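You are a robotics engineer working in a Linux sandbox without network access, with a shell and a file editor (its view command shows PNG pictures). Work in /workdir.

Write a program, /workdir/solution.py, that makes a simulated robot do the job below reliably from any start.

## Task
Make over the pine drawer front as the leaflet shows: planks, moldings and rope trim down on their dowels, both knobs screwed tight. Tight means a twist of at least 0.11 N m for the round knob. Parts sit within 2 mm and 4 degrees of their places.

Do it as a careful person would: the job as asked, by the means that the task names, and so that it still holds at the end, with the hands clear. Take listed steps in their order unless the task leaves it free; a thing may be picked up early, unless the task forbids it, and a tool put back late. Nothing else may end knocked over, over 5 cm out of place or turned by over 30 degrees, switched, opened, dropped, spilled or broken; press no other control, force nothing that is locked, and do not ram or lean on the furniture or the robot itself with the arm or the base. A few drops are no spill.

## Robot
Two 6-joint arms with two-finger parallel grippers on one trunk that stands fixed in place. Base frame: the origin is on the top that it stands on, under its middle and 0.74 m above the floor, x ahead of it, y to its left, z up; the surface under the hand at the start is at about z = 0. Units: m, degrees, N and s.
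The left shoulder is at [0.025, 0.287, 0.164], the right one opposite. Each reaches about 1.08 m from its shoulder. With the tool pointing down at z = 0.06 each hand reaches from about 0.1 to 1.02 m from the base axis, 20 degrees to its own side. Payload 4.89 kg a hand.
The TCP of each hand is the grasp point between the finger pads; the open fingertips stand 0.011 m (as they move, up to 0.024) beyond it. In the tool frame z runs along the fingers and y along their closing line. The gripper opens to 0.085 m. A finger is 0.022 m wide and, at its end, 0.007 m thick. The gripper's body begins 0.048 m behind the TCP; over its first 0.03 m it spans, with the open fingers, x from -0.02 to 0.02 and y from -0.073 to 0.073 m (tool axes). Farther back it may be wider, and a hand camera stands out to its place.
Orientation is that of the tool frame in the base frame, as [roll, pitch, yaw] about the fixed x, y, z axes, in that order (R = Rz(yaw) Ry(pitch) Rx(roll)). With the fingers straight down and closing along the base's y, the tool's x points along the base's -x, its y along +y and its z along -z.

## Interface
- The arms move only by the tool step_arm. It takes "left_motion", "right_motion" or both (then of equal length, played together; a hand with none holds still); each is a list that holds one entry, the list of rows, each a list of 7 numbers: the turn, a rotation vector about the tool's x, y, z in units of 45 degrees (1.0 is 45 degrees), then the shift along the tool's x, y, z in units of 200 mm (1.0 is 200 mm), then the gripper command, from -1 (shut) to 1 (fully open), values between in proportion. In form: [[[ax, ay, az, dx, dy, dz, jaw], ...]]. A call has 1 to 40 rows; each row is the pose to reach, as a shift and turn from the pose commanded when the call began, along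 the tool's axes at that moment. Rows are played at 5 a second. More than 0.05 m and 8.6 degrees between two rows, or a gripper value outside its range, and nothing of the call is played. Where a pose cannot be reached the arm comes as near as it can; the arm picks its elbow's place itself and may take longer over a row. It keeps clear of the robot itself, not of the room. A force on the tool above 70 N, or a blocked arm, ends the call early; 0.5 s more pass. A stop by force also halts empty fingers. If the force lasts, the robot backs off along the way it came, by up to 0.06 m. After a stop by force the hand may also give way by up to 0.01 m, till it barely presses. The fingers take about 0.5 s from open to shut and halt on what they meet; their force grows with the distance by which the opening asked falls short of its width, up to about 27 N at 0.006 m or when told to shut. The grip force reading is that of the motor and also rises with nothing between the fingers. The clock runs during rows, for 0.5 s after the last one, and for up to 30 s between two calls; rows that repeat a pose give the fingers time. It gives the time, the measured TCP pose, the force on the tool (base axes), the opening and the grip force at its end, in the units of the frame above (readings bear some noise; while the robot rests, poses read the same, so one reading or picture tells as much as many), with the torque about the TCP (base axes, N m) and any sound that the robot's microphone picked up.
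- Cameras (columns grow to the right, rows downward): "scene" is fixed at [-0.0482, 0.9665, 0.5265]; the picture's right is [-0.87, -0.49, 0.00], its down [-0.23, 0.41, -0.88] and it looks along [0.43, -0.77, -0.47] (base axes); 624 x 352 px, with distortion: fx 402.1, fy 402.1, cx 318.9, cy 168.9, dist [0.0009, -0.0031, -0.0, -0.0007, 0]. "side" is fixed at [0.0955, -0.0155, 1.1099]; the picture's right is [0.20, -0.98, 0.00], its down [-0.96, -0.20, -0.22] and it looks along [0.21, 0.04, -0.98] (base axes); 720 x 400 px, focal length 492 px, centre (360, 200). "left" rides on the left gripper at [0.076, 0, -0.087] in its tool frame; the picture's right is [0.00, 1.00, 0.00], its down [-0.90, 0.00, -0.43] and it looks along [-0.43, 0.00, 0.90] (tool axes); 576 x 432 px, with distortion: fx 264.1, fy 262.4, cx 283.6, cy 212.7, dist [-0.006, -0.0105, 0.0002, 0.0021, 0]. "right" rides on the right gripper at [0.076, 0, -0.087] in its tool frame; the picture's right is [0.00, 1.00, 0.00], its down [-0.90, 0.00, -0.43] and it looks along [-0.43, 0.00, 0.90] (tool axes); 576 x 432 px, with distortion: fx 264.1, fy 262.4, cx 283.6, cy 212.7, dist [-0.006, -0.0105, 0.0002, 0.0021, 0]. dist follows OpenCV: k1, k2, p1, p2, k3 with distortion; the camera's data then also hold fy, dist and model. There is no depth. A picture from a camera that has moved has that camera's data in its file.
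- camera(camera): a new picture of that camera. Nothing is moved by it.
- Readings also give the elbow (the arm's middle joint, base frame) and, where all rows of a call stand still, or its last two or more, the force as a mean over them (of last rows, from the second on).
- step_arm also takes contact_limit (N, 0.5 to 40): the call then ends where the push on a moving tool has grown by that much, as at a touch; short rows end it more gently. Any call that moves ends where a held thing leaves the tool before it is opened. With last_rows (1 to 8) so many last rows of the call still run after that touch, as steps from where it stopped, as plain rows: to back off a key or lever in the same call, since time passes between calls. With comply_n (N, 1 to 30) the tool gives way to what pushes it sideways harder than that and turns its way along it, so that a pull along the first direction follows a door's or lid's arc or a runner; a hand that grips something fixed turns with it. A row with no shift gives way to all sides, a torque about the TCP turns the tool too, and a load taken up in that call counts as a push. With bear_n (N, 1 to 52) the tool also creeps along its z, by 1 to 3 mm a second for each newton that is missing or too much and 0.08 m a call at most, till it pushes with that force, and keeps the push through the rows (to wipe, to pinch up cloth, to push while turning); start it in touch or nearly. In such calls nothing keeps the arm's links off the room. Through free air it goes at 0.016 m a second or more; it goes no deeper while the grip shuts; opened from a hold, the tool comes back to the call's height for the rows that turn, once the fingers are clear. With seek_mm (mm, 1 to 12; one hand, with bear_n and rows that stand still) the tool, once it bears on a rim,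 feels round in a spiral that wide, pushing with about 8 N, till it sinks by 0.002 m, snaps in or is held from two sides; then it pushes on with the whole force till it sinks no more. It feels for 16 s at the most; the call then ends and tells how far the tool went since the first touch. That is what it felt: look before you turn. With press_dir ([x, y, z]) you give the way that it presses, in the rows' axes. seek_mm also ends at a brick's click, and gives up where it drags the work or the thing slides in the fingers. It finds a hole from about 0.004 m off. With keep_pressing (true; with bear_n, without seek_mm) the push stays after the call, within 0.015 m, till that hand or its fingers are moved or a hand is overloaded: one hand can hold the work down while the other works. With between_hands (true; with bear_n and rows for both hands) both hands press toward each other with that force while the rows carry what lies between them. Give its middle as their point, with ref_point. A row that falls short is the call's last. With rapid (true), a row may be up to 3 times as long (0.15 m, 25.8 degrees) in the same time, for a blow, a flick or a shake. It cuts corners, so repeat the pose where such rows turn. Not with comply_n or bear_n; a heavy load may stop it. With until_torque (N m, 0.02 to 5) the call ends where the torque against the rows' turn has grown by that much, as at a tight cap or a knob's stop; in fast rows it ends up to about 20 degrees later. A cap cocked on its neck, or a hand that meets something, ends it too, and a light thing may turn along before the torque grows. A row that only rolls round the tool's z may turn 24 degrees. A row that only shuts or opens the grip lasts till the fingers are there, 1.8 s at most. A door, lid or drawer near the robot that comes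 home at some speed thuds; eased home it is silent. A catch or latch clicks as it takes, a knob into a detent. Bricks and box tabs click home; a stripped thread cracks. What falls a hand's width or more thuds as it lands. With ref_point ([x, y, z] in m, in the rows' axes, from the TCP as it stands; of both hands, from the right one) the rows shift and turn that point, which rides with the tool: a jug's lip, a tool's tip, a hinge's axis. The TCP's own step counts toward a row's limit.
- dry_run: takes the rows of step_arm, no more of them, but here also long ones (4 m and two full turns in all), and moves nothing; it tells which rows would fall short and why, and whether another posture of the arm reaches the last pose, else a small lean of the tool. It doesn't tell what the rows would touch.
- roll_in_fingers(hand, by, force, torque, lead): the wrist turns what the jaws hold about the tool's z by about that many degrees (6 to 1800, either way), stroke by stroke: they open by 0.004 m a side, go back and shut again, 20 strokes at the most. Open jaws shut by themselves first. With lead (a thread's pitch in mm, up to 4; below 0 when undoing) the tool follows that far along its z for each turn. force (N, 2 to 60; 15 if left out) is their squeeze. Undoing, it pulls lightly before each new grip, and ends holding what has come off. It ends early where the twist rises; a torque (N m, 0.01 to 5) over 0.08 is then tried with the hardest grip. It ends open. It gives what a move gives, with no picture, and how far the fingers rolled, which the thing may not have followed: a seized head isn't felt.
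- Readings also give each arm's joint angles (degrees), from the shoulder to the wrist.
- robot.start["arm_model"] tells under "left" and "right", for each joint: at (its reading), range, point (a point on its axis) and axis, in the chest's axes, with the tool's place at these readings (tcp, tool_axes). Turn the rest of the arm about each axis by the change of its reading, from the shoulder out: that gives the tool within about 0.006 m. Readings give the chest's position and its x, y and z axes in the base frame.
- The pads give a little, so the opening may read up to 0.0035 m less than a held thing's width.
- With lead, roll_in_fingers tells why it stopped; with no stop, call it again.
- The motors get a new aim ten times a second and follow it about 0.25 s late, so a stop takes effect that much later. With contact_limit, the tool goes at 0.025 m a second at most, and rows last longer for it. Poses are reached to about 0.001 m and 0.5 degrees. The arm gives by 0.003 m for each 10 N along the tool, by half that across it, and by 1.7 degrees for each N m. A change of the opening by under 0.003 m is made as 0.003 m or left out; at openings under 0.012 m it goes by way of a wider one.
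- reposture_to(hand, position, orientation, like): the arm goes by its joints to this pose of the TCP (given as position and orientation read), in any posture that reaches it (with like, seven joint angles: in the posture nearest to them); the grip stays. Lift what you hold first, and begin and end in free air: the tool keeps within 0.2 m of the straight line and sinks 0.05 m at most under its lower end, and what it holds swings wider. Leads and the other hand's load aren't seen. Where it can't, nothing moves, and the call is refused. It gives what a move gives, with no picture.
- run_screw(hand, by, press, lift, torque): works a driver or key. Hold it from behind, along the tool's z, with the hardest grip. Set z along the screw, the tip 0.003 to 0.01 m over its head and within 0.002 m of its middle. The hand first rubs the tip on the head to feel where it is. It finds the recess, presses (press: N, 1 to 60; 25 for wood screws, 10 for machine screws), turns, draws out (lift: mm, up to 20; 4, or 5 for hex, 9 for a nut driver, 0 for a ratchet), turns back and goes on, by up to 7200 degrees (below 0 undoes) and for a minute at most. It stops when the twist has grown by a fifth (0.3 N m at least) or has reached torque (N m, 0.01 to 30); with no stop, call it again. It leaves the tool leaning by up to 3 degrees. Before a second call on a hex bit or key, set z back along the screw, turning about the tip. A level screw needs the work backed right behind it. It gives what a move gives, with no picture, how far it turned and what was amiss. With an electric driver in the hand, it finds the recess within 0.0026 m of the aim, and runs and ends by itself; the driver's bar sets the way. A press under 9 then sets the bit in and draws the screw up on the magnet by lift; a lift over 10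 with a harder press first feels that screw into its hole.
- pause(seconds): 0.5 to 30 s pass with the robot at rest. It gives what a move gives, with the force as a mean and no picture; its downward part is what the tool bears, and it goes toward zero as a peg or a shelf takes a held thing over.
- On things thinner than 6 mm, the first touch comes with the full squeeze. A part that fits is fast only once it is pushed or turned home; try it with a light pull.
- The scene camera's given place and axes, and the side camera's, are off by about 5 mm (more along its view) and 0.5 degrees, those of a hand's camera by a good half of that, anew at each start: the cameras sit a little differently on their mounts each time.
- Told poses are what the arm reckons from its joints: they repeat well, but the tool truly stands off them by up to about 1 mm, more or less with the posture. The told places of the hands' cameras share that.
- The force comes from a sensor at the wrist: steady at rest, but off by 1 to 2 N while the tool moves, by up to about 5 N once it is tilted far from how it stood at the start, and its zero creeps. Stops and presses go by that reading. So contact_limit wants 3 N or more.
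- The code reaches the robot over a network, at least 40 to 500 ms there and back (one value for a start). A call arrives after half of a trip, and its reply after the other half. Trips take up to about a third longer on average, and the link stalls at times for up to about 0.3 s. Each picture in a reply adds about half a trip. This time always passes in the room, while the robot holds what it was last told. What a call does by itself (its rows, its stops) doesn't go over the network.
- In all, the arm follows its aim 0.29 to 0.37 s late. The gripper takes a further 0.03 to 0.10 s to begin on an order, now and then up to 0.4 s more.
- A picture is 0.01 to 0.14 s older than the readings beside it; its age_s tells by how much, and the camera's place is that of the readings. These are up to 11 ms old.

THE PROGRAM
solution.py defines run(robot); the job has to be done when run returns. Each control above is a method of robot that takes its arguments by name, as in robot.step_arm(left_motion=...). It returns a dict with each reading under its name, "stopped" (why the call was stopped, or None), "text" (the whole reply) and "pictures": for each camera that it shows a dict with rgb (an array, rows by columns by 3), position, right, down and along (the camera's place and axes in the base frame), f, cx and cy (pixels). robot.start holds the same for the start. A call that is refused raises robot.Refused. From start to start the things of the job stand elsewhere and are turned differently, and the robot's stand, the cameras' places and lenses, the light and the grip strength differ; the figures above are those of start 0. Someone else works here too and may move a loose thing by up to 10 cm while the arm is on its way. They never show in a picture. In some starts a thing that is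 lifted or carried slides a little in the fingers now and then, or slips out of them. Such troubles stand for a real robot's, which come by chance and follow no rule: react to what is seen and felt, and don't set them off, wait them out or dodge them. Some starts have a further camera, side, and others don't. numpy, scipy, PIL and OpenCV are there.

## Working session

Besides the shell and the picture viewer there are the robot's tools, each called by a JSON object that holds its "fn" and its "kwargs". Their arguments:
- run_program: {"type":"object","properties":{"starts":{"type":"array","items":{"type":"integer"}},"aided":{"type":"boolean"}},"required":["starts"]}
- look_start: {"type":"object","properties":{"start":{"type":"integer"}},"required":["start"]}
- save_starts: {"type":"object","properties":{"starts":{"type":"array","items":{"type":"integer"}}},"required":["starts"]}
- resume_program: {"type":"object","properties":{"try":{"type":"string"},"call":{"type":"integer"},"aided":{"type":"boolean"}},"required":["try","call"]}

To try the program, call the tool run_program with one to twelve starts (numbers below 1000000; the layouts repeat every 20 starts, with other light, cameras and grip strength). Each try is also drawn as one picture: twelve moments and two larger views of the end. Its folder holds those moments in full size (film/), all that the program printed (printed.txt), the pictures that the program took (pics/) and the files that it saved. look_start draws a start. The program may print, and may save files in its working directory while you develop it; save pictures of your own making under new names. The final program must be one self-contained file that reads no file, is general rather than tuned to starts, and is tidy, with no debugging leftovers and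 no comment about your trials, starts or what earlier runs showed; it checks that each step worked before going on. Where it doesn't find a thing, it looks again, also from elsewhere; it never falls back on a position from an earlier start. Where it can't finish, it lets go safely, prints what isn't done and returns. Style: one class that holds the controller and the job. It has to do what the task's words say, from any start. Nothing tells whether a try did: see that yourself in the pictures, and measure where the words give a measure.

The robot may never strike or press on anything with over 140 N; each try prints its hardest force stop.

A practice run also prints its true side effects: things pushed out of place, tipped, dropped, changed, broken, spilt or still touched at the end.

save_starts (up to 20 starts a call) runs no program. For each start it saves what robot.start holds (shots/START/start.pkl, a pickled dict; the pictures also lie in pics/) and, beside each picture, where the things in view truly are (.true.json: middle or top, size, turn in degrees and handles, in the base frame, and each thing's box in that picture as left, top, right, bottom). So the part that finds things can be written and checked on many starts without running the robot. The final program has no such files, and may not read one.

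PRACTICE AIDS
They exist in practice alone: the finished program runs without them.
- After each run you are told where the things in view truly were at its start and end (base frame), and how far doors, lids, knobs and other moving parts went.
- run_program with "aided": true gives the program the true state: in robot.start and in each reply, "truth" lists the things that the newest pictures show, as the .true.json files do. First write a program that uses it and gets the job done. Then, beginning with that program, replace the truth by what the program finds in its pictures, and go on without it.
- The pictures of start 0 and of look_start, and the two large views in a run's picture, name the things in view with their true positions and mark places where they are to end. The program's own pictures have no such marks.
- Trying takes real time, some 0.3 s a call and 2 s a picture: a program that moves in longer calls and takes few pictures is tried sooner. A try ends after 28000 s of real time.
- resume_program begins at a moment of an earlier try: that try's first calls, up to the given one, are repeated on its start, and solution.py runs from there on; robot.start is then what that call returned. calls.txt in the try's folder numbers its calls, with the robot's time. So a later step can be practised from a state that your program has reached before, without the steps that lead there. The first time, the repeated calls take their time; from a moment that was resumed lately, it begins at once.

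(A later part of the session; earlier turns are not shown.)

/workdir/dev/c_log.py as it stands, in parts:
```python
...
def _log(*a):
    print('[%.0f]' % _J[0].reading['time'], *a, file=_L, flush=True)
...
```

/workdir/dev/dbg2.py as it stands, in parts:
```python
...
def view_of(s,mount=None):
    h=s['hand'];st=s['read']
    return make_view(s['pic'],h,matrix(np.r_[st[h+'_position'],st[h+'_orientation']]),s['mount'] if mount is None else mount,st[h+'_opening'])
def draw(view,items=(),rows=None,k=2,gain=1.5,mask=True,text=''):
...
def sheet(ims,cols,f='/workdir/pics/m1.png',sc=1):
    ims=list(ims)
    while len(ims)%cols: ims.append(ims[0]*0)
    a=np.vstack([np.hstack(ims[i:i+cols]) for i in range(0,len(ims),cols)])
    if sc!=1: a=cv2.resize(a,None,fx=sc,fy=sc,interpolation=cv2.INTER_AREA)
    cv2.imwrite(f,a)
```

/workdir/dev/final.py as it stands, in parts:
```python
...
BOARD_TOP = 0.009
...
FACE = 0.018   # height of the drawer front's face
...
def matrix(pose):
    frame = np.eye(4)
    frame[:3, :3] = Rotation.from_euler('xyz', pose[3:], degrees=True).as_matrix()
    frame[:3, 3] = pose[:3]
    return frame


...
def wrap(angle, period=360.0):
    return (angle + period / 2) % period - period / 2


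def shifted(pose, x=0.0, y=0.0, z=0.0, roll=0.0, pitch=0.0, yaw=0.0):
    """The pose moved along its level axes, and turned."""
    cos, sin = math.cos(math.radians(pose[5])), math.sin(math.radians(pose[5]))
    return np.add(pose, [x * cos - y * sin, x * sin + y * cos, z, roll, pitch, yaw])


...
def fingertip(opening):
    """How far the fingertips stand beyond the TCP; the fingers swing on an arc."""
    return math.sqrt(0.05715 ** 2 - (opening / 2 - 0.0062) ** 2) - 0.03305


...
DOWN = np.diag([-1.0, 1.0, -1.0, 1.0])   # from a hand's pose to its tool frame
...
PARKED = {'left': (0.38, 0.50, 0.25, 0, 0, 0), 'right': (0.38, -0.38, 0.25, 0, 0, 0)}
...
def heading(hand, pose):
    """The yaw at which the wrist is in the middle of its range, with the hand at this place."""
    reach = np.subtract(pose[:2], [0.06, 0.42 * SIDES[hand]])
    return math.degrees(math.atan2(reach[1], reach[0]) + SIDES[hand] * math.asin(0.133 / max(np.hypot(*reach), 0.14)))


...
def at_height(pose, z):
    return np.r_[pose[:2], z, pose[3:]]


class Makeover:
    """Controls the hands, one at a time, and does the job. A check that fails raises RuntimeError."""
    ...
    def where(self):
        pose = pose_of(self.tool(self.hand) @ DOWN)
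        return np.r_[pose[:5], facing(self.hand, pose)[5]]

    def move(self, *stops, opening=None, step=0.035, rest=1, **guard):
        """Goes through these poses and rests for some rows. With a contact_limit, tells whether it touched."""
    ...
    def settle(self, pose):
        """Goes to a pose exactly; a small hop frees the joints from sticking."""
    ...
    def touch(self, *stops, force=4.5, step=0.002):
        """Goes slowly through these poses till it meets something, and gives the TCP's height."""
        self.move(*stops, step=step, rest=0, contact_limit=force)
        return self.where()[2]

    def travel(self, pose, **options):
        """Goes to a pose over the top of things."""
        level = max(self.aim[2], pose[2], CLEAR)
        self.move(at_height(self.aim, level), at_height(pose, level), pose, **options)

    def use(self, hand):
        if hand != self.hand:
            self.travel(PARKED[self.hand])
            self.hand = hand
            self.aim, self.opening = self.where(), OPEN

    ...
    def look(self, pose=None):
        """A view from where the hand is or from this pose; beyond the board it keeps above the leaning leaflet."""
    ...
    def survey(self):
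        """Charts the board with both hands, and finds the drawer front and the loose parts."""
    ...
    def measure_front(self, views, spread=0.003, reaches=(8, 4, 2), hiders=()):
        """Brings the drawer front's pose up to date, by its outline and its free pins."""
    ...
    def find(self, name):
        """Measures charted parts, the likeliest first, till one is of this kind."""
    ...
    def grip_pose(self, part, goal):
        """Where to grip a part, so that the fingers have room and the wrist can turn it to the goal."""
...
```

```bash
cd /workdir; cut -c1-210 runs/008_start1/log.txt | sed -n '1,400p' | grep -v "^\[.*\] > \(let_go\|check\)" | head -190
```

```text
[0] === fill dark plank call 0 shot 0
[0] > survey
[28] > calibrate 
[34]   fit [8] chg [0.34, -4.01, -1.63, -0.07, -0.09, -1.47] doubt [0.3, 0.08, 0.12] share 1.00 ends 1.00 pins 0
[34]   fit [8] chg [-0.19, 4.02, -1.71, 0.14, 0.17, -1.46] doubt [0.11, 0.06, 0.1] share 1.00 ends 1.00 pins 12
[37]   fit [9] chg [-0.0, -4.52, -0.43, -0.25, -0.14, -1.43] doubt [0.19, 0.06, 0.27] share 1.00 ends 0.00 pins 0
[37]   fit [9] chg [-0.08, 4.53, -0.33, 0.14, 0.17, -1.43] doubt [0.05, 0.04, 0.11] share 1.00 ends 0.00 pins 8
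[41]   fit [10] chg [0.16, 1.0, -0.34, -0.02, -0.2, -1.42] doubt [0.05, 0.21, 0.18] share 1.00 ends 0.00 pins 0
[41]   fit [10] chg [-0.16, -1.0, -0.37, 0.01, 0.2, -1.41] doubt [0.04, 0.06, 0.13] share 1.00 ends 0.00 pins 9
[49]   fit [11] chg [-5.33, -4.15, -0.19, -0.16, 0.14, -1.37] doubt [0.05, 0.23, 0.2] share 1.00 ends 0.00 pins 0
[49]   fit [11] chg [5.31, 4.27, -0.4, 0.11, -0.04, -1.33] doubt [0.04, 0.07, 0.14] share 1.00 ends 0.00 pins 7
[53]   fit [12] chg [0.28, -3.92, -0.97, -0.12, -0.21, -1.4] doubt [0.22, 0.05, 0.31] share 1.00 ends 0.00 pins 0
[53]   fit [12] chg [-0.4, 3.95, -1.24, 0.15, 0.26, -1.39] doubt [0.06, 0.04, 0.13] share 1.00 ends 0.00 pins 7
[53]   mount [-2.46, -1.95, -1.48, 0.1, -0.08, -0.21] [297.47, 81.38, 9.0, 0.0, 0.0, 267.09] 0.9933774834437086
[64]   fit [13] chg [-0.54, -0.94, 4.92, 0.05, 0.05, 0.15] doubt [0.1, 0.05, 0.09] share 1.00 ends 1.00 pins 12
[64]   fit [13] chg [0.62, 0.93, 4.88, -0.04, -0.01, 0.12] doubt [0.25, 0.08, 0.11] share 1.00 ends 1.00 pins 0
[67]   fit [14] chg [-0.96, -3.12, 4.63, -0.04, -0.11, 0.11] doubt [0.05, 0.04, 0.11] share 1.00 ends 0.00 pins 7
[67]   fit [14] chg [0.85, 3.17, 4.48, -0.17, 0.09, 0.13] doubt [0.17, 0.06, 0.22] share 1.00 ends 0.00 pins 0
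[71]   fit [15] chg [1.98, -3.38, 4.89, 0.09, -0.06, 0.1] doubt [0.03, 0.06, 0.12] share 1.00 ends 0.00 pins 9
[71]   fit [15] chg [-1.98, 3.23, 5.0, 0.19, -0.03, 0.07] doubt [0.04, 0.2, 0.16] share 1.00 ends 0.00 pins 0
[79]   fit [16] chg [-0.96, 0.17, 4.82, -0.23, -0.07, 0.18] doubt [0.04, 0.07, 0.13] share 1.00 ends 0.00 pins 8
[79]   fit [16] chg [0.96, 0.11, 4.75, -0.13, 0.06, 0.14] doubt [0.04, 0.22, 0.17] share 1.00 ends 0.00 pins 0
[83]   fit [17] chg [-0.64, -2.63, 5.03, -0.08, -0.13, 0.09] doubt [0.06, 0.05, 0.13] share 1.00 ends 0.00 pins 6
[83]   fit [17] chg [0.62, 2.63, 4.99, 0.07, 0.12, 0.11] doubt [0.19, 0.06, 0.27] share 1.00 ends 0.00 pins 0
[83]   mount [-1.66, -0.59, 4.54, 0.02, 0.05, 0.19] [295.89, 80.89, 9.0, 0.0, 0.0, 267.05] 0.9961389961389961
[86]   fit [18] chg [0.09, -0.21, 0.11, -0.09, -0.0, 0.02] doubt [0.07, 0.04, 0.06] share 1.00 ends 1.00 pins 12
[86]   fit [18] chg [-0.19, 0.25, 0.16, 0.07, -0.05, 0.01] doubt [0.21, 0.04, 0.08] share 1.00 ends 1.00 pins 0
[86]   mark drilled plank 0.20
[86]   mark drilled plank 0.19
[86]   mark drilled plank 6.24
[86]   mark rope trim 0.42
[86]   mark rope trim 0.32
[86]   mark rope trim 1.36
[86]   stock drilled plank [362.0, 304.0, 9.0, 0.0, 0.0, 177.97] 0.2
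[86]   stock drilled plank [368.0, 440.0, 9.0, 0.0, 0.0, 177.97] 0.2
[86]   stock drilled plank [364.0, 372.0, 9.0, 0.0, 0.0, 176.27] 6.2
[86]   stock rope trim [426.0, 76.0, 9.0, 0.0, 0.0, 87.69] 0.4
[86]   stock rope trim [480.0, 70.0, 9.0, 0.0, 0.0, 87.69] 0.3
[86]   stock rope trim [344.0, -268.0, 9.0, 0.0, 0.0, 176.92] 1.4
[86]   stock short molding [278.0, -192.0, 9.0, 0.0, 0.0, 177.17] 0.0
[86]   stock short molding [280.0, -138.0, 9.0, 0.0, 0.0, 177.17] 0.0
[86]   stock knob [412.0, -208.0, 9.0, 0.0, 0.0, 0.0] 0.0
[86]   stock knob [416.0, -146.0, 9.0, 0.0, 0.0, 0.0] 0.0
[86] > find dark plank
[97]   mark drilled plank 0.16
[97]   fit [19, 20] chg [0.05, 0.91, 0.0, 0.0, 0.0, -1.02] doubt [0.08, 0.06, 0.0] share 0.85 ends 0.87 pins 0
[97]   inspected ('dark plank', [367.92, 439.09, 9.0, 0.0, 0.0, 176.95], True)
[97] > pick dark plank 
[103]   touch above end 0.3 free [368.1, 439.4, 35.3, -0.1, 0.1, -3.2] off [0.18, 0.31] [-0.6, 1.2, -0.1] 0.0463
[109]   fit [21] chg [0.0, -0.16, 0.0, 0.0, 0.0, 0.03] doubt [0.0, 0.04, 0.0] share 0.99 ends 0.00 pins 0
[115] > set_bar dark plank
[115]   fit [22] chg [0.0, 0.03, -1.13, 0.0, -0.12, 0.17] doubt [0.0, 0.03, 0.19] share 1.00 ends 0.00 pins 0
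[119]   fit [23] chg [0.01, 0.17, 0.0, 0.0, 0.0, -0.04] doubt [0.03, 0.08, 0.0] share 1.00 ends 0.00 pins 6
[132]   touch above end 2.3 stopped [339.0, 78.0, 53.1, 0.3, 0.0, -93.0] off [-0.07, -0.37] [-0.2, 0.8, 0.9] 0.0341
[135] > press_home dark plank
[142]   touch above end 7.0 stopped [345.3, 193.6, 62.8, 0.0, 0.1, -93.0] off [0.27, 0.2] [0.0, -0.2, 1.5] 0.0
[147]   touch above end 7.1 stopped [333.3, -36.8, 62.9, 0.0, 0.1, -93.0] off [0.16, -0.51] [-0.8, 0.8, 2.3] 0.0
[151]   fit [24] chg [0.22, 0.19, 0.0, 0.0, 0.0, 0.05] doubt [0.04, 0.05, 0.0] share 1.00 ends 0.00 pins 10
[151] === fill dark plank call 80 shot 25
[151] > find dark plank
[158]   mark drilled plank 0.17
[158]   fit [25, 26] chg [1.45, -1.57, 0.0, 0.0, 0.0, -1.08] doubt [0.07, 0.06, 0.0] share 0.83 ends 0.96 pins 0
[158]   inspected ('dark plank', [360.61, 305.62, 9.0, 0.0, 0.0, 176.89], True)
[158] > pick dark plank 
[163]   touch above end -0.7 free [360.6, 305.3, 34.3, -0.2, 0.1, -3.1] off [-0.01, -0.32] [0.4, 0.4, 0.2] 0.0463
[170]   fit [27] chg [0.0, -0.09, 0.0, 0.0, 0.0, 0.13] doubt [0.0, 0.03, 0.0] share 1.00 ends 0.00 pins 0
[176] > set_bar dark plank
[176]   fit [28] chg [0.0, 0.05, -0.82, 0.0, -0.07, 0.11] doubt [0.0, 0.03, 0.19] share 1.00 ends 0.00 pins 0
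[180]   fit [29] chg [-0.17, -0.21, 0.0, 0.0, 0.0, -0.04] doubt [0.04, 0.08, 0.0] share 1.00 ends 0.00 pins 6
[189]   touch above end 2.0 stopped [268.4, 81.9, 53.4, -0.1, -0.1, -93.1] off [-0.12, 0.18] [0.3, 0.4, 1.5] 0.0341
[192] > press_home dark plank
[198]   touch above end 7.1 stopped [274.0, 197.1, 62.9, 0.1, 0.3, -92.7] off [-0.46, 0.1] [0.1, 1.2, 2.2] 0.0
[204]   touch above end 7.2 stopped [262.7, -32.9, 63.0, -0.1, -0.2, -93.1] off [0.07, -0.2] [-0.2, 0.9, 3.4] 0.0
[207]   fit [30] chg [-0.08, -0.06, 0.0, 0.0, 0.0, -0.03] doubt [0.04, 0.05, 0.0] share 1.00 ends 0.00 pins 8
[207] === fill drilled plank call 113 shot 31
[207] > find drilled plank
[214]   mark drilled plank 7.04
[214]   fit [31, 32] chg [-0.53, -0.31, 0.0, 0.0, 0.0, 0.58] doubt [0.08, 0.05, 0.0] share 0.97 ends 0.78 pins 0
[214]   inspected ('drilled plank', [364.55, 372.27, 9.0, 0.0, 0.0, 176.85], True)
[214] > pick drilled plank 
[220]   touch above end -0.4 free [364.4, 372.5, 36.6, -0.0, 0.2, -3.2] off [-0.15, 0.23] [0.1, 0.4, 0.6] 0.0461
[227]   fit [33] chg [0.0, -0.05, 0.0, 0.0, 0.0, 0.23] doubt [0.0, 0.03, 0.0] share 1.00 ends 0.00 pins 0
[232] > set_bar drilled plank
[232]   fit [34] chg [0.0, -0.02, -0.57, 0.0, -0.13, 0.26] doubt [0.0, 0.03, 0.19] share 1.00 ends 0.00 pins 0
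[237]   fit [35] chg [-0.13, -0.04, 0.0, 0.0, 0.0, 0.02] doubt [0.04, 0.1, 0.0] share 1.00 ends 0.00 pins 1
[249]   touch above end 9.1 stopped [303.4, 80.3, 62.2, 0.0, 0.0, -93.1] off [-0.31, -0.15] [0.3, 0.0, 2.1] 0.0341
[252] > press_home drilled plank
[258]   touch above end 6.9 stopped [309.9, 200.5, 62.7, 0.0, 0.0, -92.6] off [0.0, 0.11] [0.0, 0.1, 1.5] 0.0
[264]   touch above end 7.2 stopped [296.1, -39.2, 63.0, 0.2, -0.2, -93.2] off [-1.42, 0.1] [0.2, 0.6, 2.3] 0.0
[268]   fit [36] chg [0.12, 0.09, 0.0, 0.0, 0.0, -0.06] doubt [0.04, 0.05, 0.0] share 1.00 ends 0.00 pins 8
[268] === fill long molding call 148 shot 37
[268] > find long molding
[280]   mark rope trim 0.37
[280]   fit [37, 38] chg [1.42, -1.5, 0.0, 0.0, 0.0, -0.68] doubt [0.16, 0.06, 0.0] share 0.71 ends 0.76 pins 0
[280]   fit [37, 38] chg [6.86, 1.6, 0.0, 0.0, 0.0, -0.68] doubt [0.36, 0.07, 0.0] share 0.57 ends 0.15 pins 0
[280]   inspected ('long molding', [481.56, 71.36, 9.0, 0.0, 0.0, 87.01], True)
[280] > pick long molding 
[286]   touch above end -0.3 free [481.5, 71.3, 41.6, 0.0, -0.1, 86.8] off [-0.06, -0.06] [0.2, -0.4, 0.3] 0.0343
[292]   fit [39] chg [0.0, 0.36, 0.0, 0.0, 0.0, 0.08] doubt [0.0, 0.05, 0.0] share 0.82 ends 0.00 pins 0
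[298] > set_bar long molding
[298]   fit [40] chg [0.0, 0.56, -0.9, 0.0, -0.64, -0.14] doubt [0.0, 0.05, 0.44] share 0.98 ends 0.00 pins 0
[301]   fit [41] chg [-0.41, 1.85, 0.0, 0.0, 0.0, 0.07] doubt [0.04, 0.09, 0.0] share 1.00 ends 0.00 pins 5
[313]   touch above end 5.8 stopped [369.8, 77.6, 63.5, 0.0, 0.3, 87.1] off [0.22, 0.13] [-0.3, -0.5, 0.9] 0.0216
[316] > press_home long molding
[322]   touch above end 7.3 stopped [364.2, -22.5, 68.1, -0.2, 0.0, 87.1] off [-0.24, -0.08] [0.0, 0.2, 1.1] 0.0
[328]   touch above end 7.3 stopped [375.0, 177.2, 68.1, 0.1, 0.0, 87.1] off [0.29, -0.11] [-0.3, 0.1, 1.6] 0.0
[331]   fit [42] chg [0.06, 0.16, 0.0, 0.0, 0.0, 0.03] doubt [0.04, 0.08, 0.0] share 0.92 ends 0.00 pins 4
[331] === fill long molding call 185 shot 43
[331] > find long molding
[337]   mark rope trim 0.47
[337]   fit [43, 44] chg [0.78, -2.04, 0.0, 0.0, 0.0, -0.93] doubt [0.3, 0.07, 0.0] share 0.65 ends 0.25 pins 0
[337]   fit [43, 44] chg [1.03, 2.36, 0.0, 0.0, 0.0, -0.81] doubt [0.18, 0.06, 0.0] share 0.77 ends 0.76 pins 0
[337]   inspected ('long molding', [428.32, 74.88, 9.0, 0.0, 0.0, 266.89], True)
[337] > pick long molding 
[342]   touch above end -0.1 free [428.7, 75.2, 41.8, -0.1, -0.2, 86.7] off [0.38, 0.32] [-0.1, 0.1, 0.3] 0.0343
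[349]   fit [45] chg [0.0, -0.16, 0.0, 0.0, 0.0, 0.19] doubt [0.0, 0.05, 0.0] share 0.79 ends 0.00 pins 0
[355] > set_bar long molding
[355]   fit [46] chg [0.0, -0.34, -0.66, 0.0, -0.29, 0.05] doubt [0.0, 0.05, 0.43] share 0.98 ends 0.00 pins 0
[357]   fit [47] chg [-0.31, -0.59, 0.0, 0.0, 0.0, 0.09] doubt [0.04, 0.1, 0.0] share 0.71 ends 0.00 pins 4
[370]   touch above end 5.6 stopped [241.4, 84.4, 63.5, -0.0, -0.1, 87.2] off [0.08, 0.37] [-0.4, -0.1, 1.1] 0.0216
[373] > press_home long molding
[379]   touch above end 7.6 stopped [236.2, -16.0, 68.4, -0.1, 0.1, 87.2] off [-0.21, -0.29] [0.0, 0.0, 1.3] 0.0
[384]   touch above end 7.4 stopped [246.9, 184.3, 68.2, 0.0, 0.0, 87.2] off [0.65, 0.26] [-0.1, 0.0, 2.2] 0.0
[388]   fit [48] chg [-0.02, 0.12, 0.0, 0.0, 0.0, -0.03] doubt [0.04, 0.07, 0.0] share 0.85 ends 0.00 pins 5
[388] === fill short molding call 221 shot 49
[388] > find short molding
[394]   fit [49, 50] chg [3.7, 1.49, 0.0, 0.0, 0.0, -0.61] doubt [0.36, 0.09, 0.0] share 0.46 ends 0.15 pins 0
[394]   fit [49, 50] chg [1.1, -1.38, 0.0, 0.0, 0.0, -0.57] doubt [0.16, 0.06, 0.0] share 0.75 ends 0.94 pins 0
[394]   inspected ('short molding', [279.03, -193.43, 9.0, 0.0, 0.0, 356.6], True)
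[394] > pick short molding 
[399]   touch above end 0.2 free [278.7, -193.2, 42.1, 0.1, -0.1, -3.4] off [-0.33, 0.23] [-0.5, 0.1, 0.3] 0.0341
[406]   fit [51] chg [0.0, 0.3, 0.0, 0.0, 0.0, 0.49] doubt [0.0, 0.06, 0.0] share 0.82 ends 0.68 pins 0
[411] > set_bar short molding
[411]   fit [52] chg [0.0, 0.15, -0.15, 0.0, -2.53, -0.22] doubt [0.0, 0.07, 0.4] share 0.83 ends 0.47 pins 0
[420]   fit [53] chg [0.02, 0.36, 0.0, 0.0, 0.0, -0.05] doubt [0.07, 0.08, 0.0] share 0.61 ends 0.00 pins 2
[432]   touch above end 5.0 stopped [313.7, 240.2, 63.4, 0.0, 0.2, 177.1] off [-0.49, 0.44] [-0.1, 0.2, 1.3] 0.0216
[435] > press_home short molding
[440]   text 252 right hand out of reach, approached as far as the arm can: row 2 (row 2: the arm would meet the other arm; short by 0.001 m and 8.0 degrees)
[442]   !! press_home the hand did not get to its goal
[442] > recover
[443] === fill short molding call 253 shot 54
[443] > survey
[449]   !! survey the hand did not get to its goal
[449] > recover
[450] === fill short molding call 256 shot 54
[450] > survey
[451]   !! survey the hand did not get to its goal
[451] > recover
[452] === fill short molding call 258 shot 54
[452] > survey
[453]   !! survey the hand did not get to its goal
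[453] > recover
[454] === fill short molding call 260 shot 54
[454] > survey
[455]   !! survey the hand did not get to its goal
[455] > recover
[456] === fill short molding call 262 shot 54
[456] > survey
[457]   !! survey the hand did not get to its goal
[457] > recover
[458] === fill short molding call 264 shot 54
[458] > survey
[459]   !! survey the hand did not get to its goal
[459] > recover
```

```bash
cd /workdir; f(){ cut -c1-200 $1 | grep -vE "> (let_go|check|survey|recover|calibrate|press_home)|mark " ; }; f runs/008_start0/log.txt | sed -n '22,100p' | grep -vE "stock (rope|short|knob)" | head -50; echo; echo ---- 2;  f runs/008_start2/log.txt | sed -n '26,200p' | grep -vE "stock (rope|short|knob)|fit \[(8|9|1[0-7])\]" | grep -E "!!|===|inspected|fit \[[0-9]+, [0-9]+\]|stock" | head -60
```

```text
[84]   fit [17] chg [0.5, 0.89, 4.17, 0.11, 0.2, -0.17] doubt [0.18, 0.06, 0.26] share 1.00 ends 0.00 pins 0
[84]   mount [-1.31, -0.92, 3.81, -0.01, 0.21, -0.15] [298.51, 72.53, 9.0, 0.0, 0.0, 271.32] 0.9961832061068703
[87]   fit [18] chg [0.18, 0.18, -0.35, -0.09, -0.15, -0.01] doubt [0.07, 0.04, 0.06] share 1.00 ends 1.00 pins 13
[87]   fit [18] chg [-0.3, -0.13, -0.29, 0.06, 0.09, -0.01] doubt [0.21, 0.04, 0.08] share 1.00 ends 1.00 pins 0
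[87]   stock drilled plank [346.0, 302.0, 9.0, 0.0, 0.0, 1.69] 0.3
[87]   stock drilled plank [346.0, 368.0, 9.0, 0.0, 0.0, 1.69] 6.6
[87]   stock drilled plank [356.0, 532.0, 9.0, 0.0, 0.0, 11.86] 0.1
[87] > find dark plank
[100]   fit [19, 20] chg [-1.24, 1.62, 2.97, 0.9, -6.6, 1.24] doubt [0.08, 0.12, 0.39] share 0.68 ends 0.93 pins 0
[100]   inspected ('dark plank', [354.45, 533.33, 11.97, 0.9, -6.6, 13.1], False)
[100] > pick dark plank 
[105]   touch above end 0.2 free [354.5, 533.2, 38.2, 0.1, 0.1, 13.2] off [0.05, -0.13] [0.9, -0.2, -0.1] 0.0464
[106]   fit [21] chg [0.0, -2.21, 0.0, 0.0, 0.0, -0.79] doubt [0.0, 0.05, 0.0] share 0.64 ends 0.00 pins 0
[108]   !! pick the hand did not get to its goal
[110] === fill dark plank call 53 shot 22
[149]   fit [32] chg [0.67, 0.18, -0.17, -0.02, -0.06, 0.0] doubt [0.22, 0.05, 0.09] share 1.00 ends 1.00 pins 0
[149]   fit [32] chg [-0.72, -0.13, -0.23, 0.02, 0.03, 0.0] doubt [0.07, 0.04, 0.07] share 1.00 ends 1.00 pins 13
[149]   stock drilled plank [346.0, 302.0, 9.0, 0.0, 0.0, 1.69] 0.2
[149]   stock drilled plank [344.0, 368.0, 9.0, 0.0, 0.0, 1.69] 5.2
[149] > find dark plank
[166]   fit [33, 34] chg [0.84, -0.46, 0.0, 0.0, 0.0, -0.37] doubt [0.09, 0.06, 0.0] share 0.82 ends 0.57 pins 0
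[166]   inspected ('dark plank', [346.85, 301.56, 9.0, 0.0, 0.0, 1.32], True)
[166] > pick dark plank 
[171]   touch above end 0.2 free [346.5, 301.1, 35.2, 0.0, 0.0, 1.1] off [-0.35, -0.46] [0.5, -0.3, 0.2] 0.0464
[178]   fit [35] chg [0.0, 0.41, 0.0, 0.0, 0.0, -0.07] doubt [0.0, 0.04, 0.0] share 0.88 ends 0.00 pins 0
[184] > set_bar dark plank
[184]   fit [36] chg [0.0, 0.11, -1.76, 0.0, 0.2, 0.12] doubt [0.0, 0.03, 0.2] share 1.00 ends 0.00 pins 0
[188]   fit [37] chg [0.26, 0.67, 0.0, 0.0, 0.0, 0.02] doubt [0.04, 0.08, 0.0] share 1.00 ends 0.00 pins 7
[199]   touch above end 1.8 stopped [341.8, 73.1, 52.9, -0.1, 0.0, -88.7] off [-0.03, -0.32] [0.9, 0.1, 0.3] 0.034
[208]   touch above end 7.1 stopped [339.4, 188.0, 62.9, 0.2, -0.1, -88.8] off [0.19, -0.43] [1.0, 0.0, 0.9] 0.0
[214]   touch above end 7.1 stopped [344.8, -40.7, 62.9, -0.3, 0.2, -88.7] off [0.35, 0.81] [0.8, 0.3, 1.6] 0.0
[218]   fit [38] chg [-0.07, 0.11, 0.0, 0.0, 0.0, 0.01] doubt [0.04, 0.05, 0.0] share 1.00 ends 0.00 pins 10
[218] === fill dark plank call 111 shot 39
[218] > find dark plank
[226]   fit [39, 40] chg [1.31, 0.83, 0.0, 0.0, 0.0, -0.43] doubt [0.07, 0.06, 0.0] share 0.99 ends 0.98 pins 0
[226]   inspected ('drilled plank', [345.29, 368.87, 9.0, 0.0, 0.0, 1.27], True)
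[226]   !! find no dark plank is found
[227] === fill dark plank call 116 shot 41
[252]   fit [41, 42, 43, 44, 45, 46, 47, 48] chg [-0.31, 0.43, 0.0, 0.0, 0.0, -0.04] doubt [0.04, 0.03, 0.0] share 0.99 ends 1.00 pins 44
[252]   stock drilled plank [346.0, 368.0, 9.0, 0.0, 0.0, 1.69] 6.6
[252]   stock drilled plank [356.0, 544.0, 9.0, 0.0, 0.0, 11.86] 0.1
[252] > find dark plank
[265]   fit [49, 50] chg [-2.78, 2.83, 0.13, 6.51, -5.63, 0.81] doubt [0.08, 0.16, 0.3] share 0.67 ends 0.89 pins 0
[265]   inspected ('dark plank', [352.7, 546.2, 9.13, 6.51, -5.63, 12.68], False)
[265] > pick dark plank 
[271]   touch above end 0.1 free [352.6, 546.1, 35.3, -0.2, -0.1, 12.7] off [-0.1, -0.1] [0.8, -0.9, 0.6] 0.0468
[272]   fit [51] chg [0.0, -1.06, 0.0, 0.0, 0.0, -0.67] doubt [0.0, 0.04, 0.0] share 0.56 ends 0.00 pins 0
[278] > lay_aside
[284]   touch above end 12.3 stopped [371.8, 454.4, 39.7, 0.3, -0.1, 0.2] off [-0.13, 0.4] [0.3, -0.3, -0.9] 0.0344
[288] === fill dark plank call 150 shot 52

---- 2
[83]   stock drilled plank [376.0, 304.0, 9.0, 0.0, 0.0, 0.0] 0.2
[83]   stock drilled plank [376.0, 370.0, 9.0, 0.0, 0.0, 0.0] 3.8
[83]   stock drilled plank [376.0, 438.0, 9.0, 0.0, 0.0, 0.0] 0.2
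[94]   fit [19, 20] chg [-0.71, -0.35, 0.0, 0.0, 0.0, -0.01] doubt [0.08, 0.06, 0.0] share 0.92 ends 0.86 pins 0
[94]   inspected ('dark plank', [375.29, 437.65, 9.0, 0.0, 0.0, -0.01], True)
[147] === fill dark plank call 79 shot 25
[154]   fit [25, 26] chg [-0.21, -0.45, 0.0, 0.0, 0.0, 0.08] doubt [0.08, 0.06, 0.0] share 0.79 ends 0.17 pins 0
[154]   fit [25, 26] chg [-0.95, -0.07, -4.58, -1.3, -0.94, -0.27] doubt [0.08, 0.07, 0.3] share 0.98 ends 0.98 pins 0
[154]   inspected ('dark plank', [375.05, 303.93, 4.42, -1.3, -0.94, -0.27], False)
[182] === fill dark plank call 99 shot 28
[211]   stock drilled plank [376.0, 370.0, 9.0, 0.0, 0.0, 0.0] 3.3
[211]   stock drilled plank [376.0, 500.0, 9.0, 0.0, 0.0, 0.0] 0.2
[225]   fit [38, 39] chg [0.29, 0.01, 0.0, 0.0, 0.0, 0.46] doubt [0.08, 0.05, 0.0] share 0.91 ends 0.57 pins 0
[225]   inspected ('dark plank', [376.29, 500.01, 9.0, 0.0, 0.0, 0.46], True)
[244]   !! set_bar stopped in row 10 (left hand): the held thing left the tool; the commanded pose is now the measured one
[248] === fill dark plank call 140 shot 42
[272]   stock drilled plank [376.0, 370.0, 9.0, 0.0, 0.0, 0.0] 3.7
[272]   stock drilled plank [384.0, 314.0, 9.0, 0.0, 0.0, 140.68] 0.2
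[286]   fit [50, 51] chg [4.21, -0.46, 0.0, 0.0, 0.0, -2.27] doubt [0.08, 0.07, 0.0] share 0.46 ends 0.23 pins 0
[286]   fit [50, 51] chg [2.64, -0.56, 13.05, -1.47, 2.25, -1.19] doubt [0.07, 0.1, 0.27] share 0.92 ends 0.98 pins 0
[286]   inspected ('dark plank', [382.32, 316.11, 22.05, -1.47, 2.25, 139.49], False)
[314] === fill dark plank call 178 shot 53
[343]   stock drilled plank [376.0, 370.0, 9.0, 0.0, 0.0, 0.0] 3.1
[343]   stock drilled plank [382.0, 468.0, 9.0, 0.0, 0.0, 0.0] 0.2
[358]   fit [63, 64] chg [-0.21, 1.86, 0.0, 0.0, 0.0, 0.2] doubt [0.09, 0.06, 0.0] share 0.89 ends 0.74 pins 0
[358]   inspected ('dark plank', [381.79, 469.86, 9.0, 0.0, 0.0, 0.2], True)
[363]   !! pick a finger met something beside the dark plank
[365] === fill dark plank call 207 shot 65
[388]   stock drilled plank [376.0, 370.0, 9.0, 0.0, 0.0, 0.0] 3.8
[388]   stock drilled plank [420.0, 422.0, 9.0, 0.0, 0.0, 177.97] 0.2
[402]   fit [73, 74] chg [-0.49, -0.87, 0.0, 0.0, 0.0, -0.36] doubt [0.08, 0.06, 0.0] share 0.85 ends 0.54 pins 0
[402]   inspected ('dark plank', [420.52, 422.85, 9.0, 0.0, 0.0, 177.61], True)
[451] === fill drilled plank call 257 shot 79
[458]   fit [79, 80] chg [-0.47, 0.63, 0.0, 0.0, 0.0, -0.07] doubt [0.08, 0.05, 0.0] share 0.99 ends 0.88 pins 0
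[458]   inspected ('drilled plank', [375.53, 370.63, 9.0, 0.0, 0.0, -0.07], True)
[510] === fill long molding call 293 shot 85
[523]   fit [85, 86] chg [1.51, -0.6, 0.0, 0.0, 0.0, -0.93] doubt [0.15, 0.06, 0.0] share 0.81 ends 0.97 pins 0
[523]   fit [85, 86] chg [4.46, 0.76, 0.0, 0.0, 0.0, -0.93] doubt [0.39, 0.07, 0.0] share 0.62 ends 0.05 pins 0
[523]   inspected ('long molding', [506.58, 75.52, 9.0, 0.0, 0.0, 89.84], True)
[579] === fill long molding call 329 shot 91
[585]   fit [91, 92] chg [-3.72, -0.14, 0.0, 0.0, 0.0, 0.4] doubt [0.41, 0.06, 0.0] share 0.74 ends 0.06 pins 0
[585]   fit [91, 92] chg [-0.22, 0.27, 0.0, 0.0, 0.0, 0.41] doubt [0.16, 0.05, 0.0] share 0.92 ends 0.82 pins 0
[585]   inspected ('long molding', [454.25, 100.24, 9.0, 0.0, 0.0, 274.26], True)
[644] === fill short molding call 367 shot 97
[650]   fit [97, 98] chg [1.43, -0.95, 0.0, 0.0, 0.0, -0.26] doubt [0.16, 0.07, 0.0] share 0.77 ends 0.91 pins 0
[650]   fit [97, 98] chg [-2.73, 1.28, 0.0, 0.0, 0.0, -0.4] doubt [0.39, 0.08, 0.0] share 0.45 ends 0.10 pins 0
[650]   inspected ('short molding', [317.43, -198.95, 9.0, 0.0, 0.0, -0.26], True)
[697] === fill short molding call 402 shot 103
```

```bash
cd /workdir; f(){ cut -c1-200 $1 | grep -vE "> (let_go|check|survey|recover|calibrate|press_home)" ; }; f runs/008_start3/log.txt | awk '/=== fill rope/{p=1} p' | grep -v "stock knob" | head -70; f runs/008_start2/log.txt | awk '/=== fill short/{n++} n==2' | head -20
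```

```text
[543] === fill rope trim call 295 shot 61
[543] > find rope trim
[549]   mark rope trim 5.66
[549]   fit [61, 62] chg [-1.3, 0.04, 0.0, 0.0, 0.0, 0.54] doubt [0.14, 0.06, 0.0] share 0.76 ends 0.41 pins 0
[549]   inspected ('rope trim', [369.3, -326.08, 9.0, 0.0, 0.0, 179.0], True)
[549] > pick rope trim 
[555]   touch above end -0.3 free [369.7, -326.1, 44.8, 0.1, -0.2, -1.2] off [0.4, -0.02] [-0.5, 1.1, 0.7] 0.0264
[562]   fit [63] chg [0.0, 0.03, 0.0, 0.0, 0.0, 0.12] doubt [0.0, 0.03, 0.0] share 0.90 ends 0.00 pins 0
[568]   !! pick stopped in row 5 (right hand): the held thing left the tool; the commanded pose is now the measured one
[572] === fill rope trim call 313 shot 64
[604]   fit [64, 65, 66, 67, 68, 69, 70, 71, 72, 73] chg [0.18, 0.06, 0.0, 0.0, 0.0, 0.74] doubt [0.08, 0.06, 0.0] share 0.90 ends 0.53 pins 11
[604]   mark rope trim 4.41
[604]   stock rope trim [368.0, -328.0, 9.0, 0.0, 0.0, 178.46] 4.4
[604] > find rope trim
[616]   mark rope trim 5.44
[616]   fit [74, 75] chg [-2.01, 0.09, 0.0, 0.0, 0.0, 0.54] doubt [0.14, 0.05, 0.0] share 0.78 ends 0.12 pins 0
[616]   fit [74, 75] chg [-1.27, -0.18, -3.19, 2.34, 1.33, 0.34] doubt [0.12, 0.13, 0.52] share 0.81 ends 0.95 pins 0
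[616]   inspected ('rope trim', [369.27, -327.85, 5.81, 2.34, 1.33, 178.8], False)
[616] > pick rope trim 
[621]   touch above end 0.3 free [369.4, -327.7, 42.2, -0.0, 0.0, -1.4] off [0.13, 0.15] [-0.9, 1.0, 1.0] 0.0261
[628]   fit [76] chg [0.0, 0.27, 0.0, 0.0, 0.0, 0.19] doubt [0.0, 0.04, 0.0] share 0.87 ends 0.00 pins 0
[634] > lay_aside
[640]   touch above end 5.0 stopped [370.5, -376.2, 43.7, -0.3, 0.0, 0.1] off [0.07, -0.2] [-3.9, 2.3, 6.1] 0.0081
[644] === fill rope trim call 355 shot 77
[670]   fit [77, 78, 79, 80, 81, 82, 83, 84] chg [0.44, -0.1, 0.0, 0.0, 0.0, 0.71] doubt [0.07, 0.06, 0.0] share 0.82 ends 0.59 pins 11
[670]   mark rope trim 4.67
[670]   stock rope trim [370.0, -376.0, 9.0, 0.0, 0.0, 0.0] 4.7
[670] > find rope trim
[682]   mark rope trim 5.78
[682]   fit [85, 86] chg [0.43, -0.5, 0.0, 0.0, 0.0, -0.04] doubt [0.11, 0.06, 0.0] share 0.83 ends 0.59 pins 0
[682]   inspected ('rope trim', [370.43, -376.5, 9.0, 0.0, 0.0, -0.04], True)
[682] > pick rope trim 
[688]   touch above end -0.1 free [370.1, -376.3, 45.0, 0.2, 0.0, 0.0] off [-0.33, 0.2] [-0.7, 2.1, 0.5] 0.0264
[695]   fit [87] chg [0.0, 0.12, 0.0, 0.0, 0.0, 0.11] doubt [0.0, 0.03, 0.0] share 0.92 ends 0.00 pins 0
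[701] > set_bar rope trim
[701]   fit [88] chg [0.0, 0.07, -4.32, 0.0, 1.27, -0.17] doubt [0.0, 0.04, 0.66] share 0.96 ends 0.00 pins 0
[704]   !! set_bar stopped in row 9 (right hand): the held thing left the tool; the commanded pose is now the measured one
[708] === fill rope trim call 393 shot 89
[741]   fit [89, 90, 91, 92, 93, 94, 95, 96, 97, 98] chg [0.02, -0.34, 0.0, 0.0, 0.0, 0.68] doubt [0.08, 0.06, 0.0] share 0.88 ends 0.48 pins 10
[741]   mark rope trim 3.01
[741]   stock rope trim [360.0, -208.0, 9.0, 0.0, 0.0, 43.08] 3.0
[741] > find rope trim
[755]   mark rope trim 3.37
[755]   fit [99, 100] chg [-6.87, 0.21, 0.0, 0.0, 0.0, 0.74] doubt [0.15, 0.07, 0.0] share 0.66 ends 0.57 pins 0
[755]   inspected ('rope trim', [354.84, -212.54, 9.0, 0.0, 0.0, 43.82], True)
[755] > pick rope trim 
[760]   touch above end -0.2 free [354.9, -212.7, 44.9, -0.1, -0.1, 44.0] off [0.06, -0.16] [-0.5, 0.8, 0.6] 0.0261
[767]   fit [101] chg [0.0, 0.41, 0.0, 0.0, 0.0, 0.11] doubt [0.0, 0.06, 0.0] share 0.43 ends 0.00 pins 0
[769]   !! pick the rope trim is not gripped well
[774] === fill rope trim call 431 shot 102
[801]   fit [102, 103, 104, 105, 106, 107, 108, 109] chg [0.44, -0.06, 0.0, 0.0, 0.0, 0.63] doubt [0.08, 0.06, 0.0] share 0.85 ends 0.69 pins 10
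[801]   mark rope trim 1.78
[801]   stock rope trim [362.0, -208.0, 9.0, 0.0, 0.0, 44.62] 1.8
[801] > find rope trim
[814]   mark rope trim 1.28
[814]   fit [110, 111] chg [-7.42, 2.1, 0.0, 0.0, 0.0, -0.81] doubt [0.17, 0.06, 0.0] share 0.70 ends 0.36 pins 0
[814]   fit [110, 111] chg [-6.4, -4.6, 41.74, 12.01, 13.41, 2.12] doubt [0.26, 0.27, 0.71] share 0.57 ends 0.00 pins 0
[814]   inspected None
[814]   !! find no rope trim is found
[815] === fill rope trim call 454 shot 112
[850]   fit [112, 113, 114, 115, 116, 117, 118, 119, 120, 121] chg [0.21, -0.08, 0.0, 0.0, 0.0, 0.74] doubt [0.08, 0.06, 0.0] share 0.89 ends 0.38 pins 14
[850]   mark rope trim 3.06
[850]   stock rope trim [360.0, -208.0, 9.0, 0.0, 0.0, 43.08] 3.1
[850] > find rope trim
[863]   mark rope trim 3.54
[863]   fit [122, 123] chg [-6.46, 0.35, 0.0, 0.0, 0.0, 0.67] doubt [0.17, 0.07, 0.0] share 0.64 ends 0.38 pins 0
[863]   fit [122, 123] chg [-6.99, 1.19, 8.27, 11.52, -0.75, 0.69] doubt [0.15, 0.2, 0.72] share 0.71 ends 0.16 pins 0
[863]   inspected None
[863]   !! find no rope trim is found
[864] === fill rope trim call 481 shot 124
[697] === fill short molding call 402 shot 103
[697] > find short molding
[701]   fit [103, 104] chg [3.1, 0.7, 0.0, 0.0, 0.0, -0.79] doubt [0.39, 0.09, 0.0] share 0.45 ends 0.09 pins 0
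[701]   fit [103, 104] chg [-0.18, -0.43, 0.0, 0.0, 0.0, -0.39] doubt [0.19, 0.08, 0.0] share 0.80 ends 0.68 pins 0
[701]   inspected ('short molding', [318.18, -143.57, 9.0, 0.0, 0.0, 179.61], True)
[701] > pick short molding 
[705]   touch above end 19.0 stopped [318.4, -143.3, 60.9, 0.1, 0.1, -0.5] off [0.22, 0.27] [0.5, 0.1, 1.5] 0.0343
[705]   !! pick a finger met something beside the short molding
```

```bash
cd /workdir/dev; cat >> dbg2.py <<'E'
def load(run):
    S,F=pickle.load(open(f'/workdir/runs/{run}/shots.pkl','rb'))
    for s in S: s['pic']['rgb']=cv2.imdecode(s['pic']['png'],1)
    return S,F
E
cat > show.py <<'E'
from dbg2 import *
import sys
# show.py cols scale run:i,j,k ...   (draws the last fit that used each shot)
ims=[]
for a in sys.argv[3:]:
    run,idx=a.split(':'); S,F=load(run)
    for i in idx.split(','):
        plain=i.endswith('p'); i=int(i.rstrip('p')); v=view_of(S[i]); f=[f for f in F if i in f['views']]
        ims.append(draw(v,[(f[-1]['bodies'],f[-1]['pose'])] if f and not plain else [],mask=False,text=f'{run} {i}'))
sheet(ims,int(sys.argv[1]),sc=float(sys.argv[2]))
E
python3 show.py 2 0.75 008_start2:103p 008_start3:99p,100p,101p
```

```text
(no output)
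```

View /workdir/pics/m1.png

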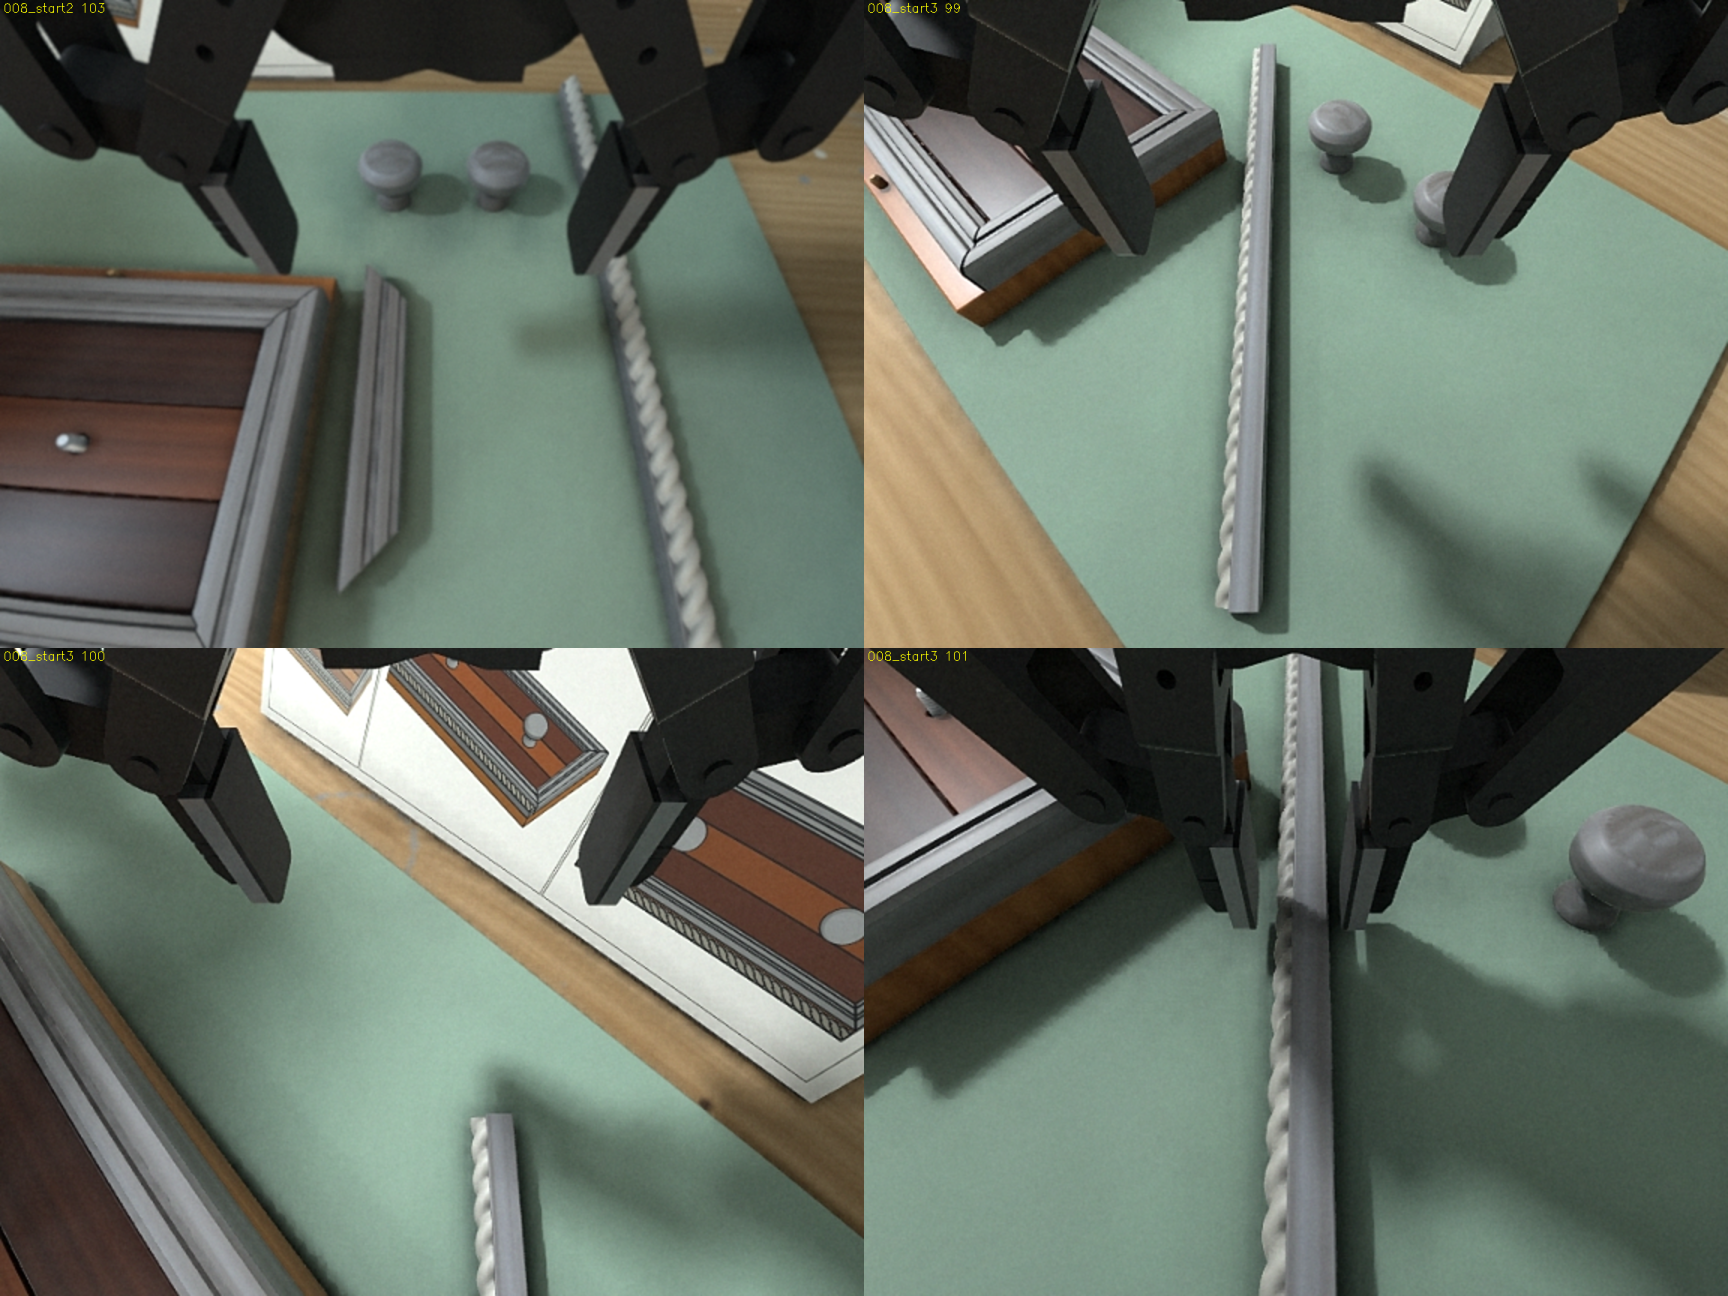

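```bash
cd /workdir/dev; cat > ex6.py <<'E'

import re
def experiment(j):
    R=j.robot.r
    def dry(hand,targets):
        out=[]
        for t in targets:
            h=heading(hand,t); back=np.linalg.inv(matrix(j.aim)@DOWN)
            poses=[np.r_[t[:2],0.2,0,0,h]]+[np.r_[t,0,0,h+d] for d in (0,-55,-110,-160,-80,0,55,110,160)]
            rows=[np.r_[Rotation.from_matrix(f[:3,:3]).as_rotvec(degrees=True)/45,f[:3,3]/0.2,0].tolist() for f in [back@matrix(p)@DOWN for p in poses]]
            o=R.dry_run(**{hand+'_motion':[rows]}); txt=o['text']
            if not out: _log(txt[:600])
            out.append((t,re.sub(r'\s+',' ',txt)[:230]))
        for t,x in out: _log('   ',t,x)
    j.survey()
    TR=[(0.25,0.24,0.06),(0.31,0.25,0.06),(0.22,0.2,0.11),(0.44,0.33,0.11),(0.5,0.33,0.11),(0.18,0.08,0.06),(0.22,-0.3,0.05),(0.3,-0.2,0.04)]
    TL=[(0.27,-0.16,0.06),(0.24,-0.16,0.11),(0.34,-0.16,0.06),(0.2,-0.05,0.06),(0.45,-0.16,0.11),(0.22,0.3,0.05)]
    for p in ((0.38,0.50,0.25),(0.45,0.40,0.5),(0.50,0.32,0.55),(0.30,0.70,0.3)):
        PARKED['left']=(*p,0,0,0); j.use('left'); j.use('right'); j.travel([0.4,-0.1,0.2,0,0,30]); _log('LEFT PARKED',p,j.reading['left_joint angles']); dry('right',TR)
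    for p in ((0.38,-0.38,0.25),(0.45,-0.38,0.5),(0.50,-0.32,0.55)):
        PARKED['right']=(*p,0,0,0); j.use('right'); j.use('left'); j.travel([0.4,0.2,0.2,0,0,-30]); _log('RIGHT PARKED',p,j.reading['right_joint angles']); dry('left',TL)
    j.use('right')
    for name,ts in (('rope trim',(2,5,7,8,9,10,12,14,15)),('short molding',(3,9,12,14,15,16)),('knob',(12,18,24,27,29,31,33))):
        part=j.find(name); k=part.kind; base=j.grip_pose(part,part.pose); out=[]
        j.travel(shifted(base,z=0.04),opening=k.width+0.012)
        for t in ts:
            j.move(opening=k.width+0.012,rest=3); j.settle(at_height(base,BOARD_TOP+t/1000+fingertip(k.width))); j.move(opening=0,rest=4)
            out.append((t,round((j.where()[2]-BOARD_TOP-fingertip(k.width))*1e3,1),j.reading['right_opening']))
        j.move(opening=k.width+0.012,rest=3); _log('GAUGE',name,out)
        # top profile with shut fingers
        j.move(shifted(base,z=0.05)); j.move(opening=0,rest=3); out=[]
        for y in ((0,0.008,0.010,0.012) if name=='rope trim' else (-0.016,-0.013,0,0.013,0.016) if name!='knob' else (0,)):
            top=shifted(at_height(base,BOARD_TOP+fingertip(0)),y=y)
            j.settle(shifted(top,z=k.height+0.006)); out.append((y,round((j.touch(shifted(top,z=0.002),force=3,step=0.0015)-top[2])*1e3,1))); j.move(shifted(top,z=k.height+0.008))
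        _log('TOP',name,out)
    j.measure_front([j.look(np.r_[j.front[:2],0.15,0,0,0])])
    edge=np.r_[j.front[:2],BOARD_TOP+FACE+fingertip(0),0,0,wrap(j.front[5]+90,180)]; out=[]
    j.travel(shifted(edge,y=-0.17,z=0.02),opening=0)
    for d in (5,7,8,9,10,11,12,13,14):
        p=shifted(edge,y=-0.1698-d/1000); j.settle(shifted(p,z=0.005)); out.append((d,round((j.touch(shifted(p,z=-0.016),force=3,step=0.0015)-edge[2])*1e3,1))); j.move(shifted(p,z=0.006))
    _log('FINGER',out)
Makeover.run=experiment
E
cat final.py c_log.py ex6.py > ../solution.py
```

```text
(no output)
```

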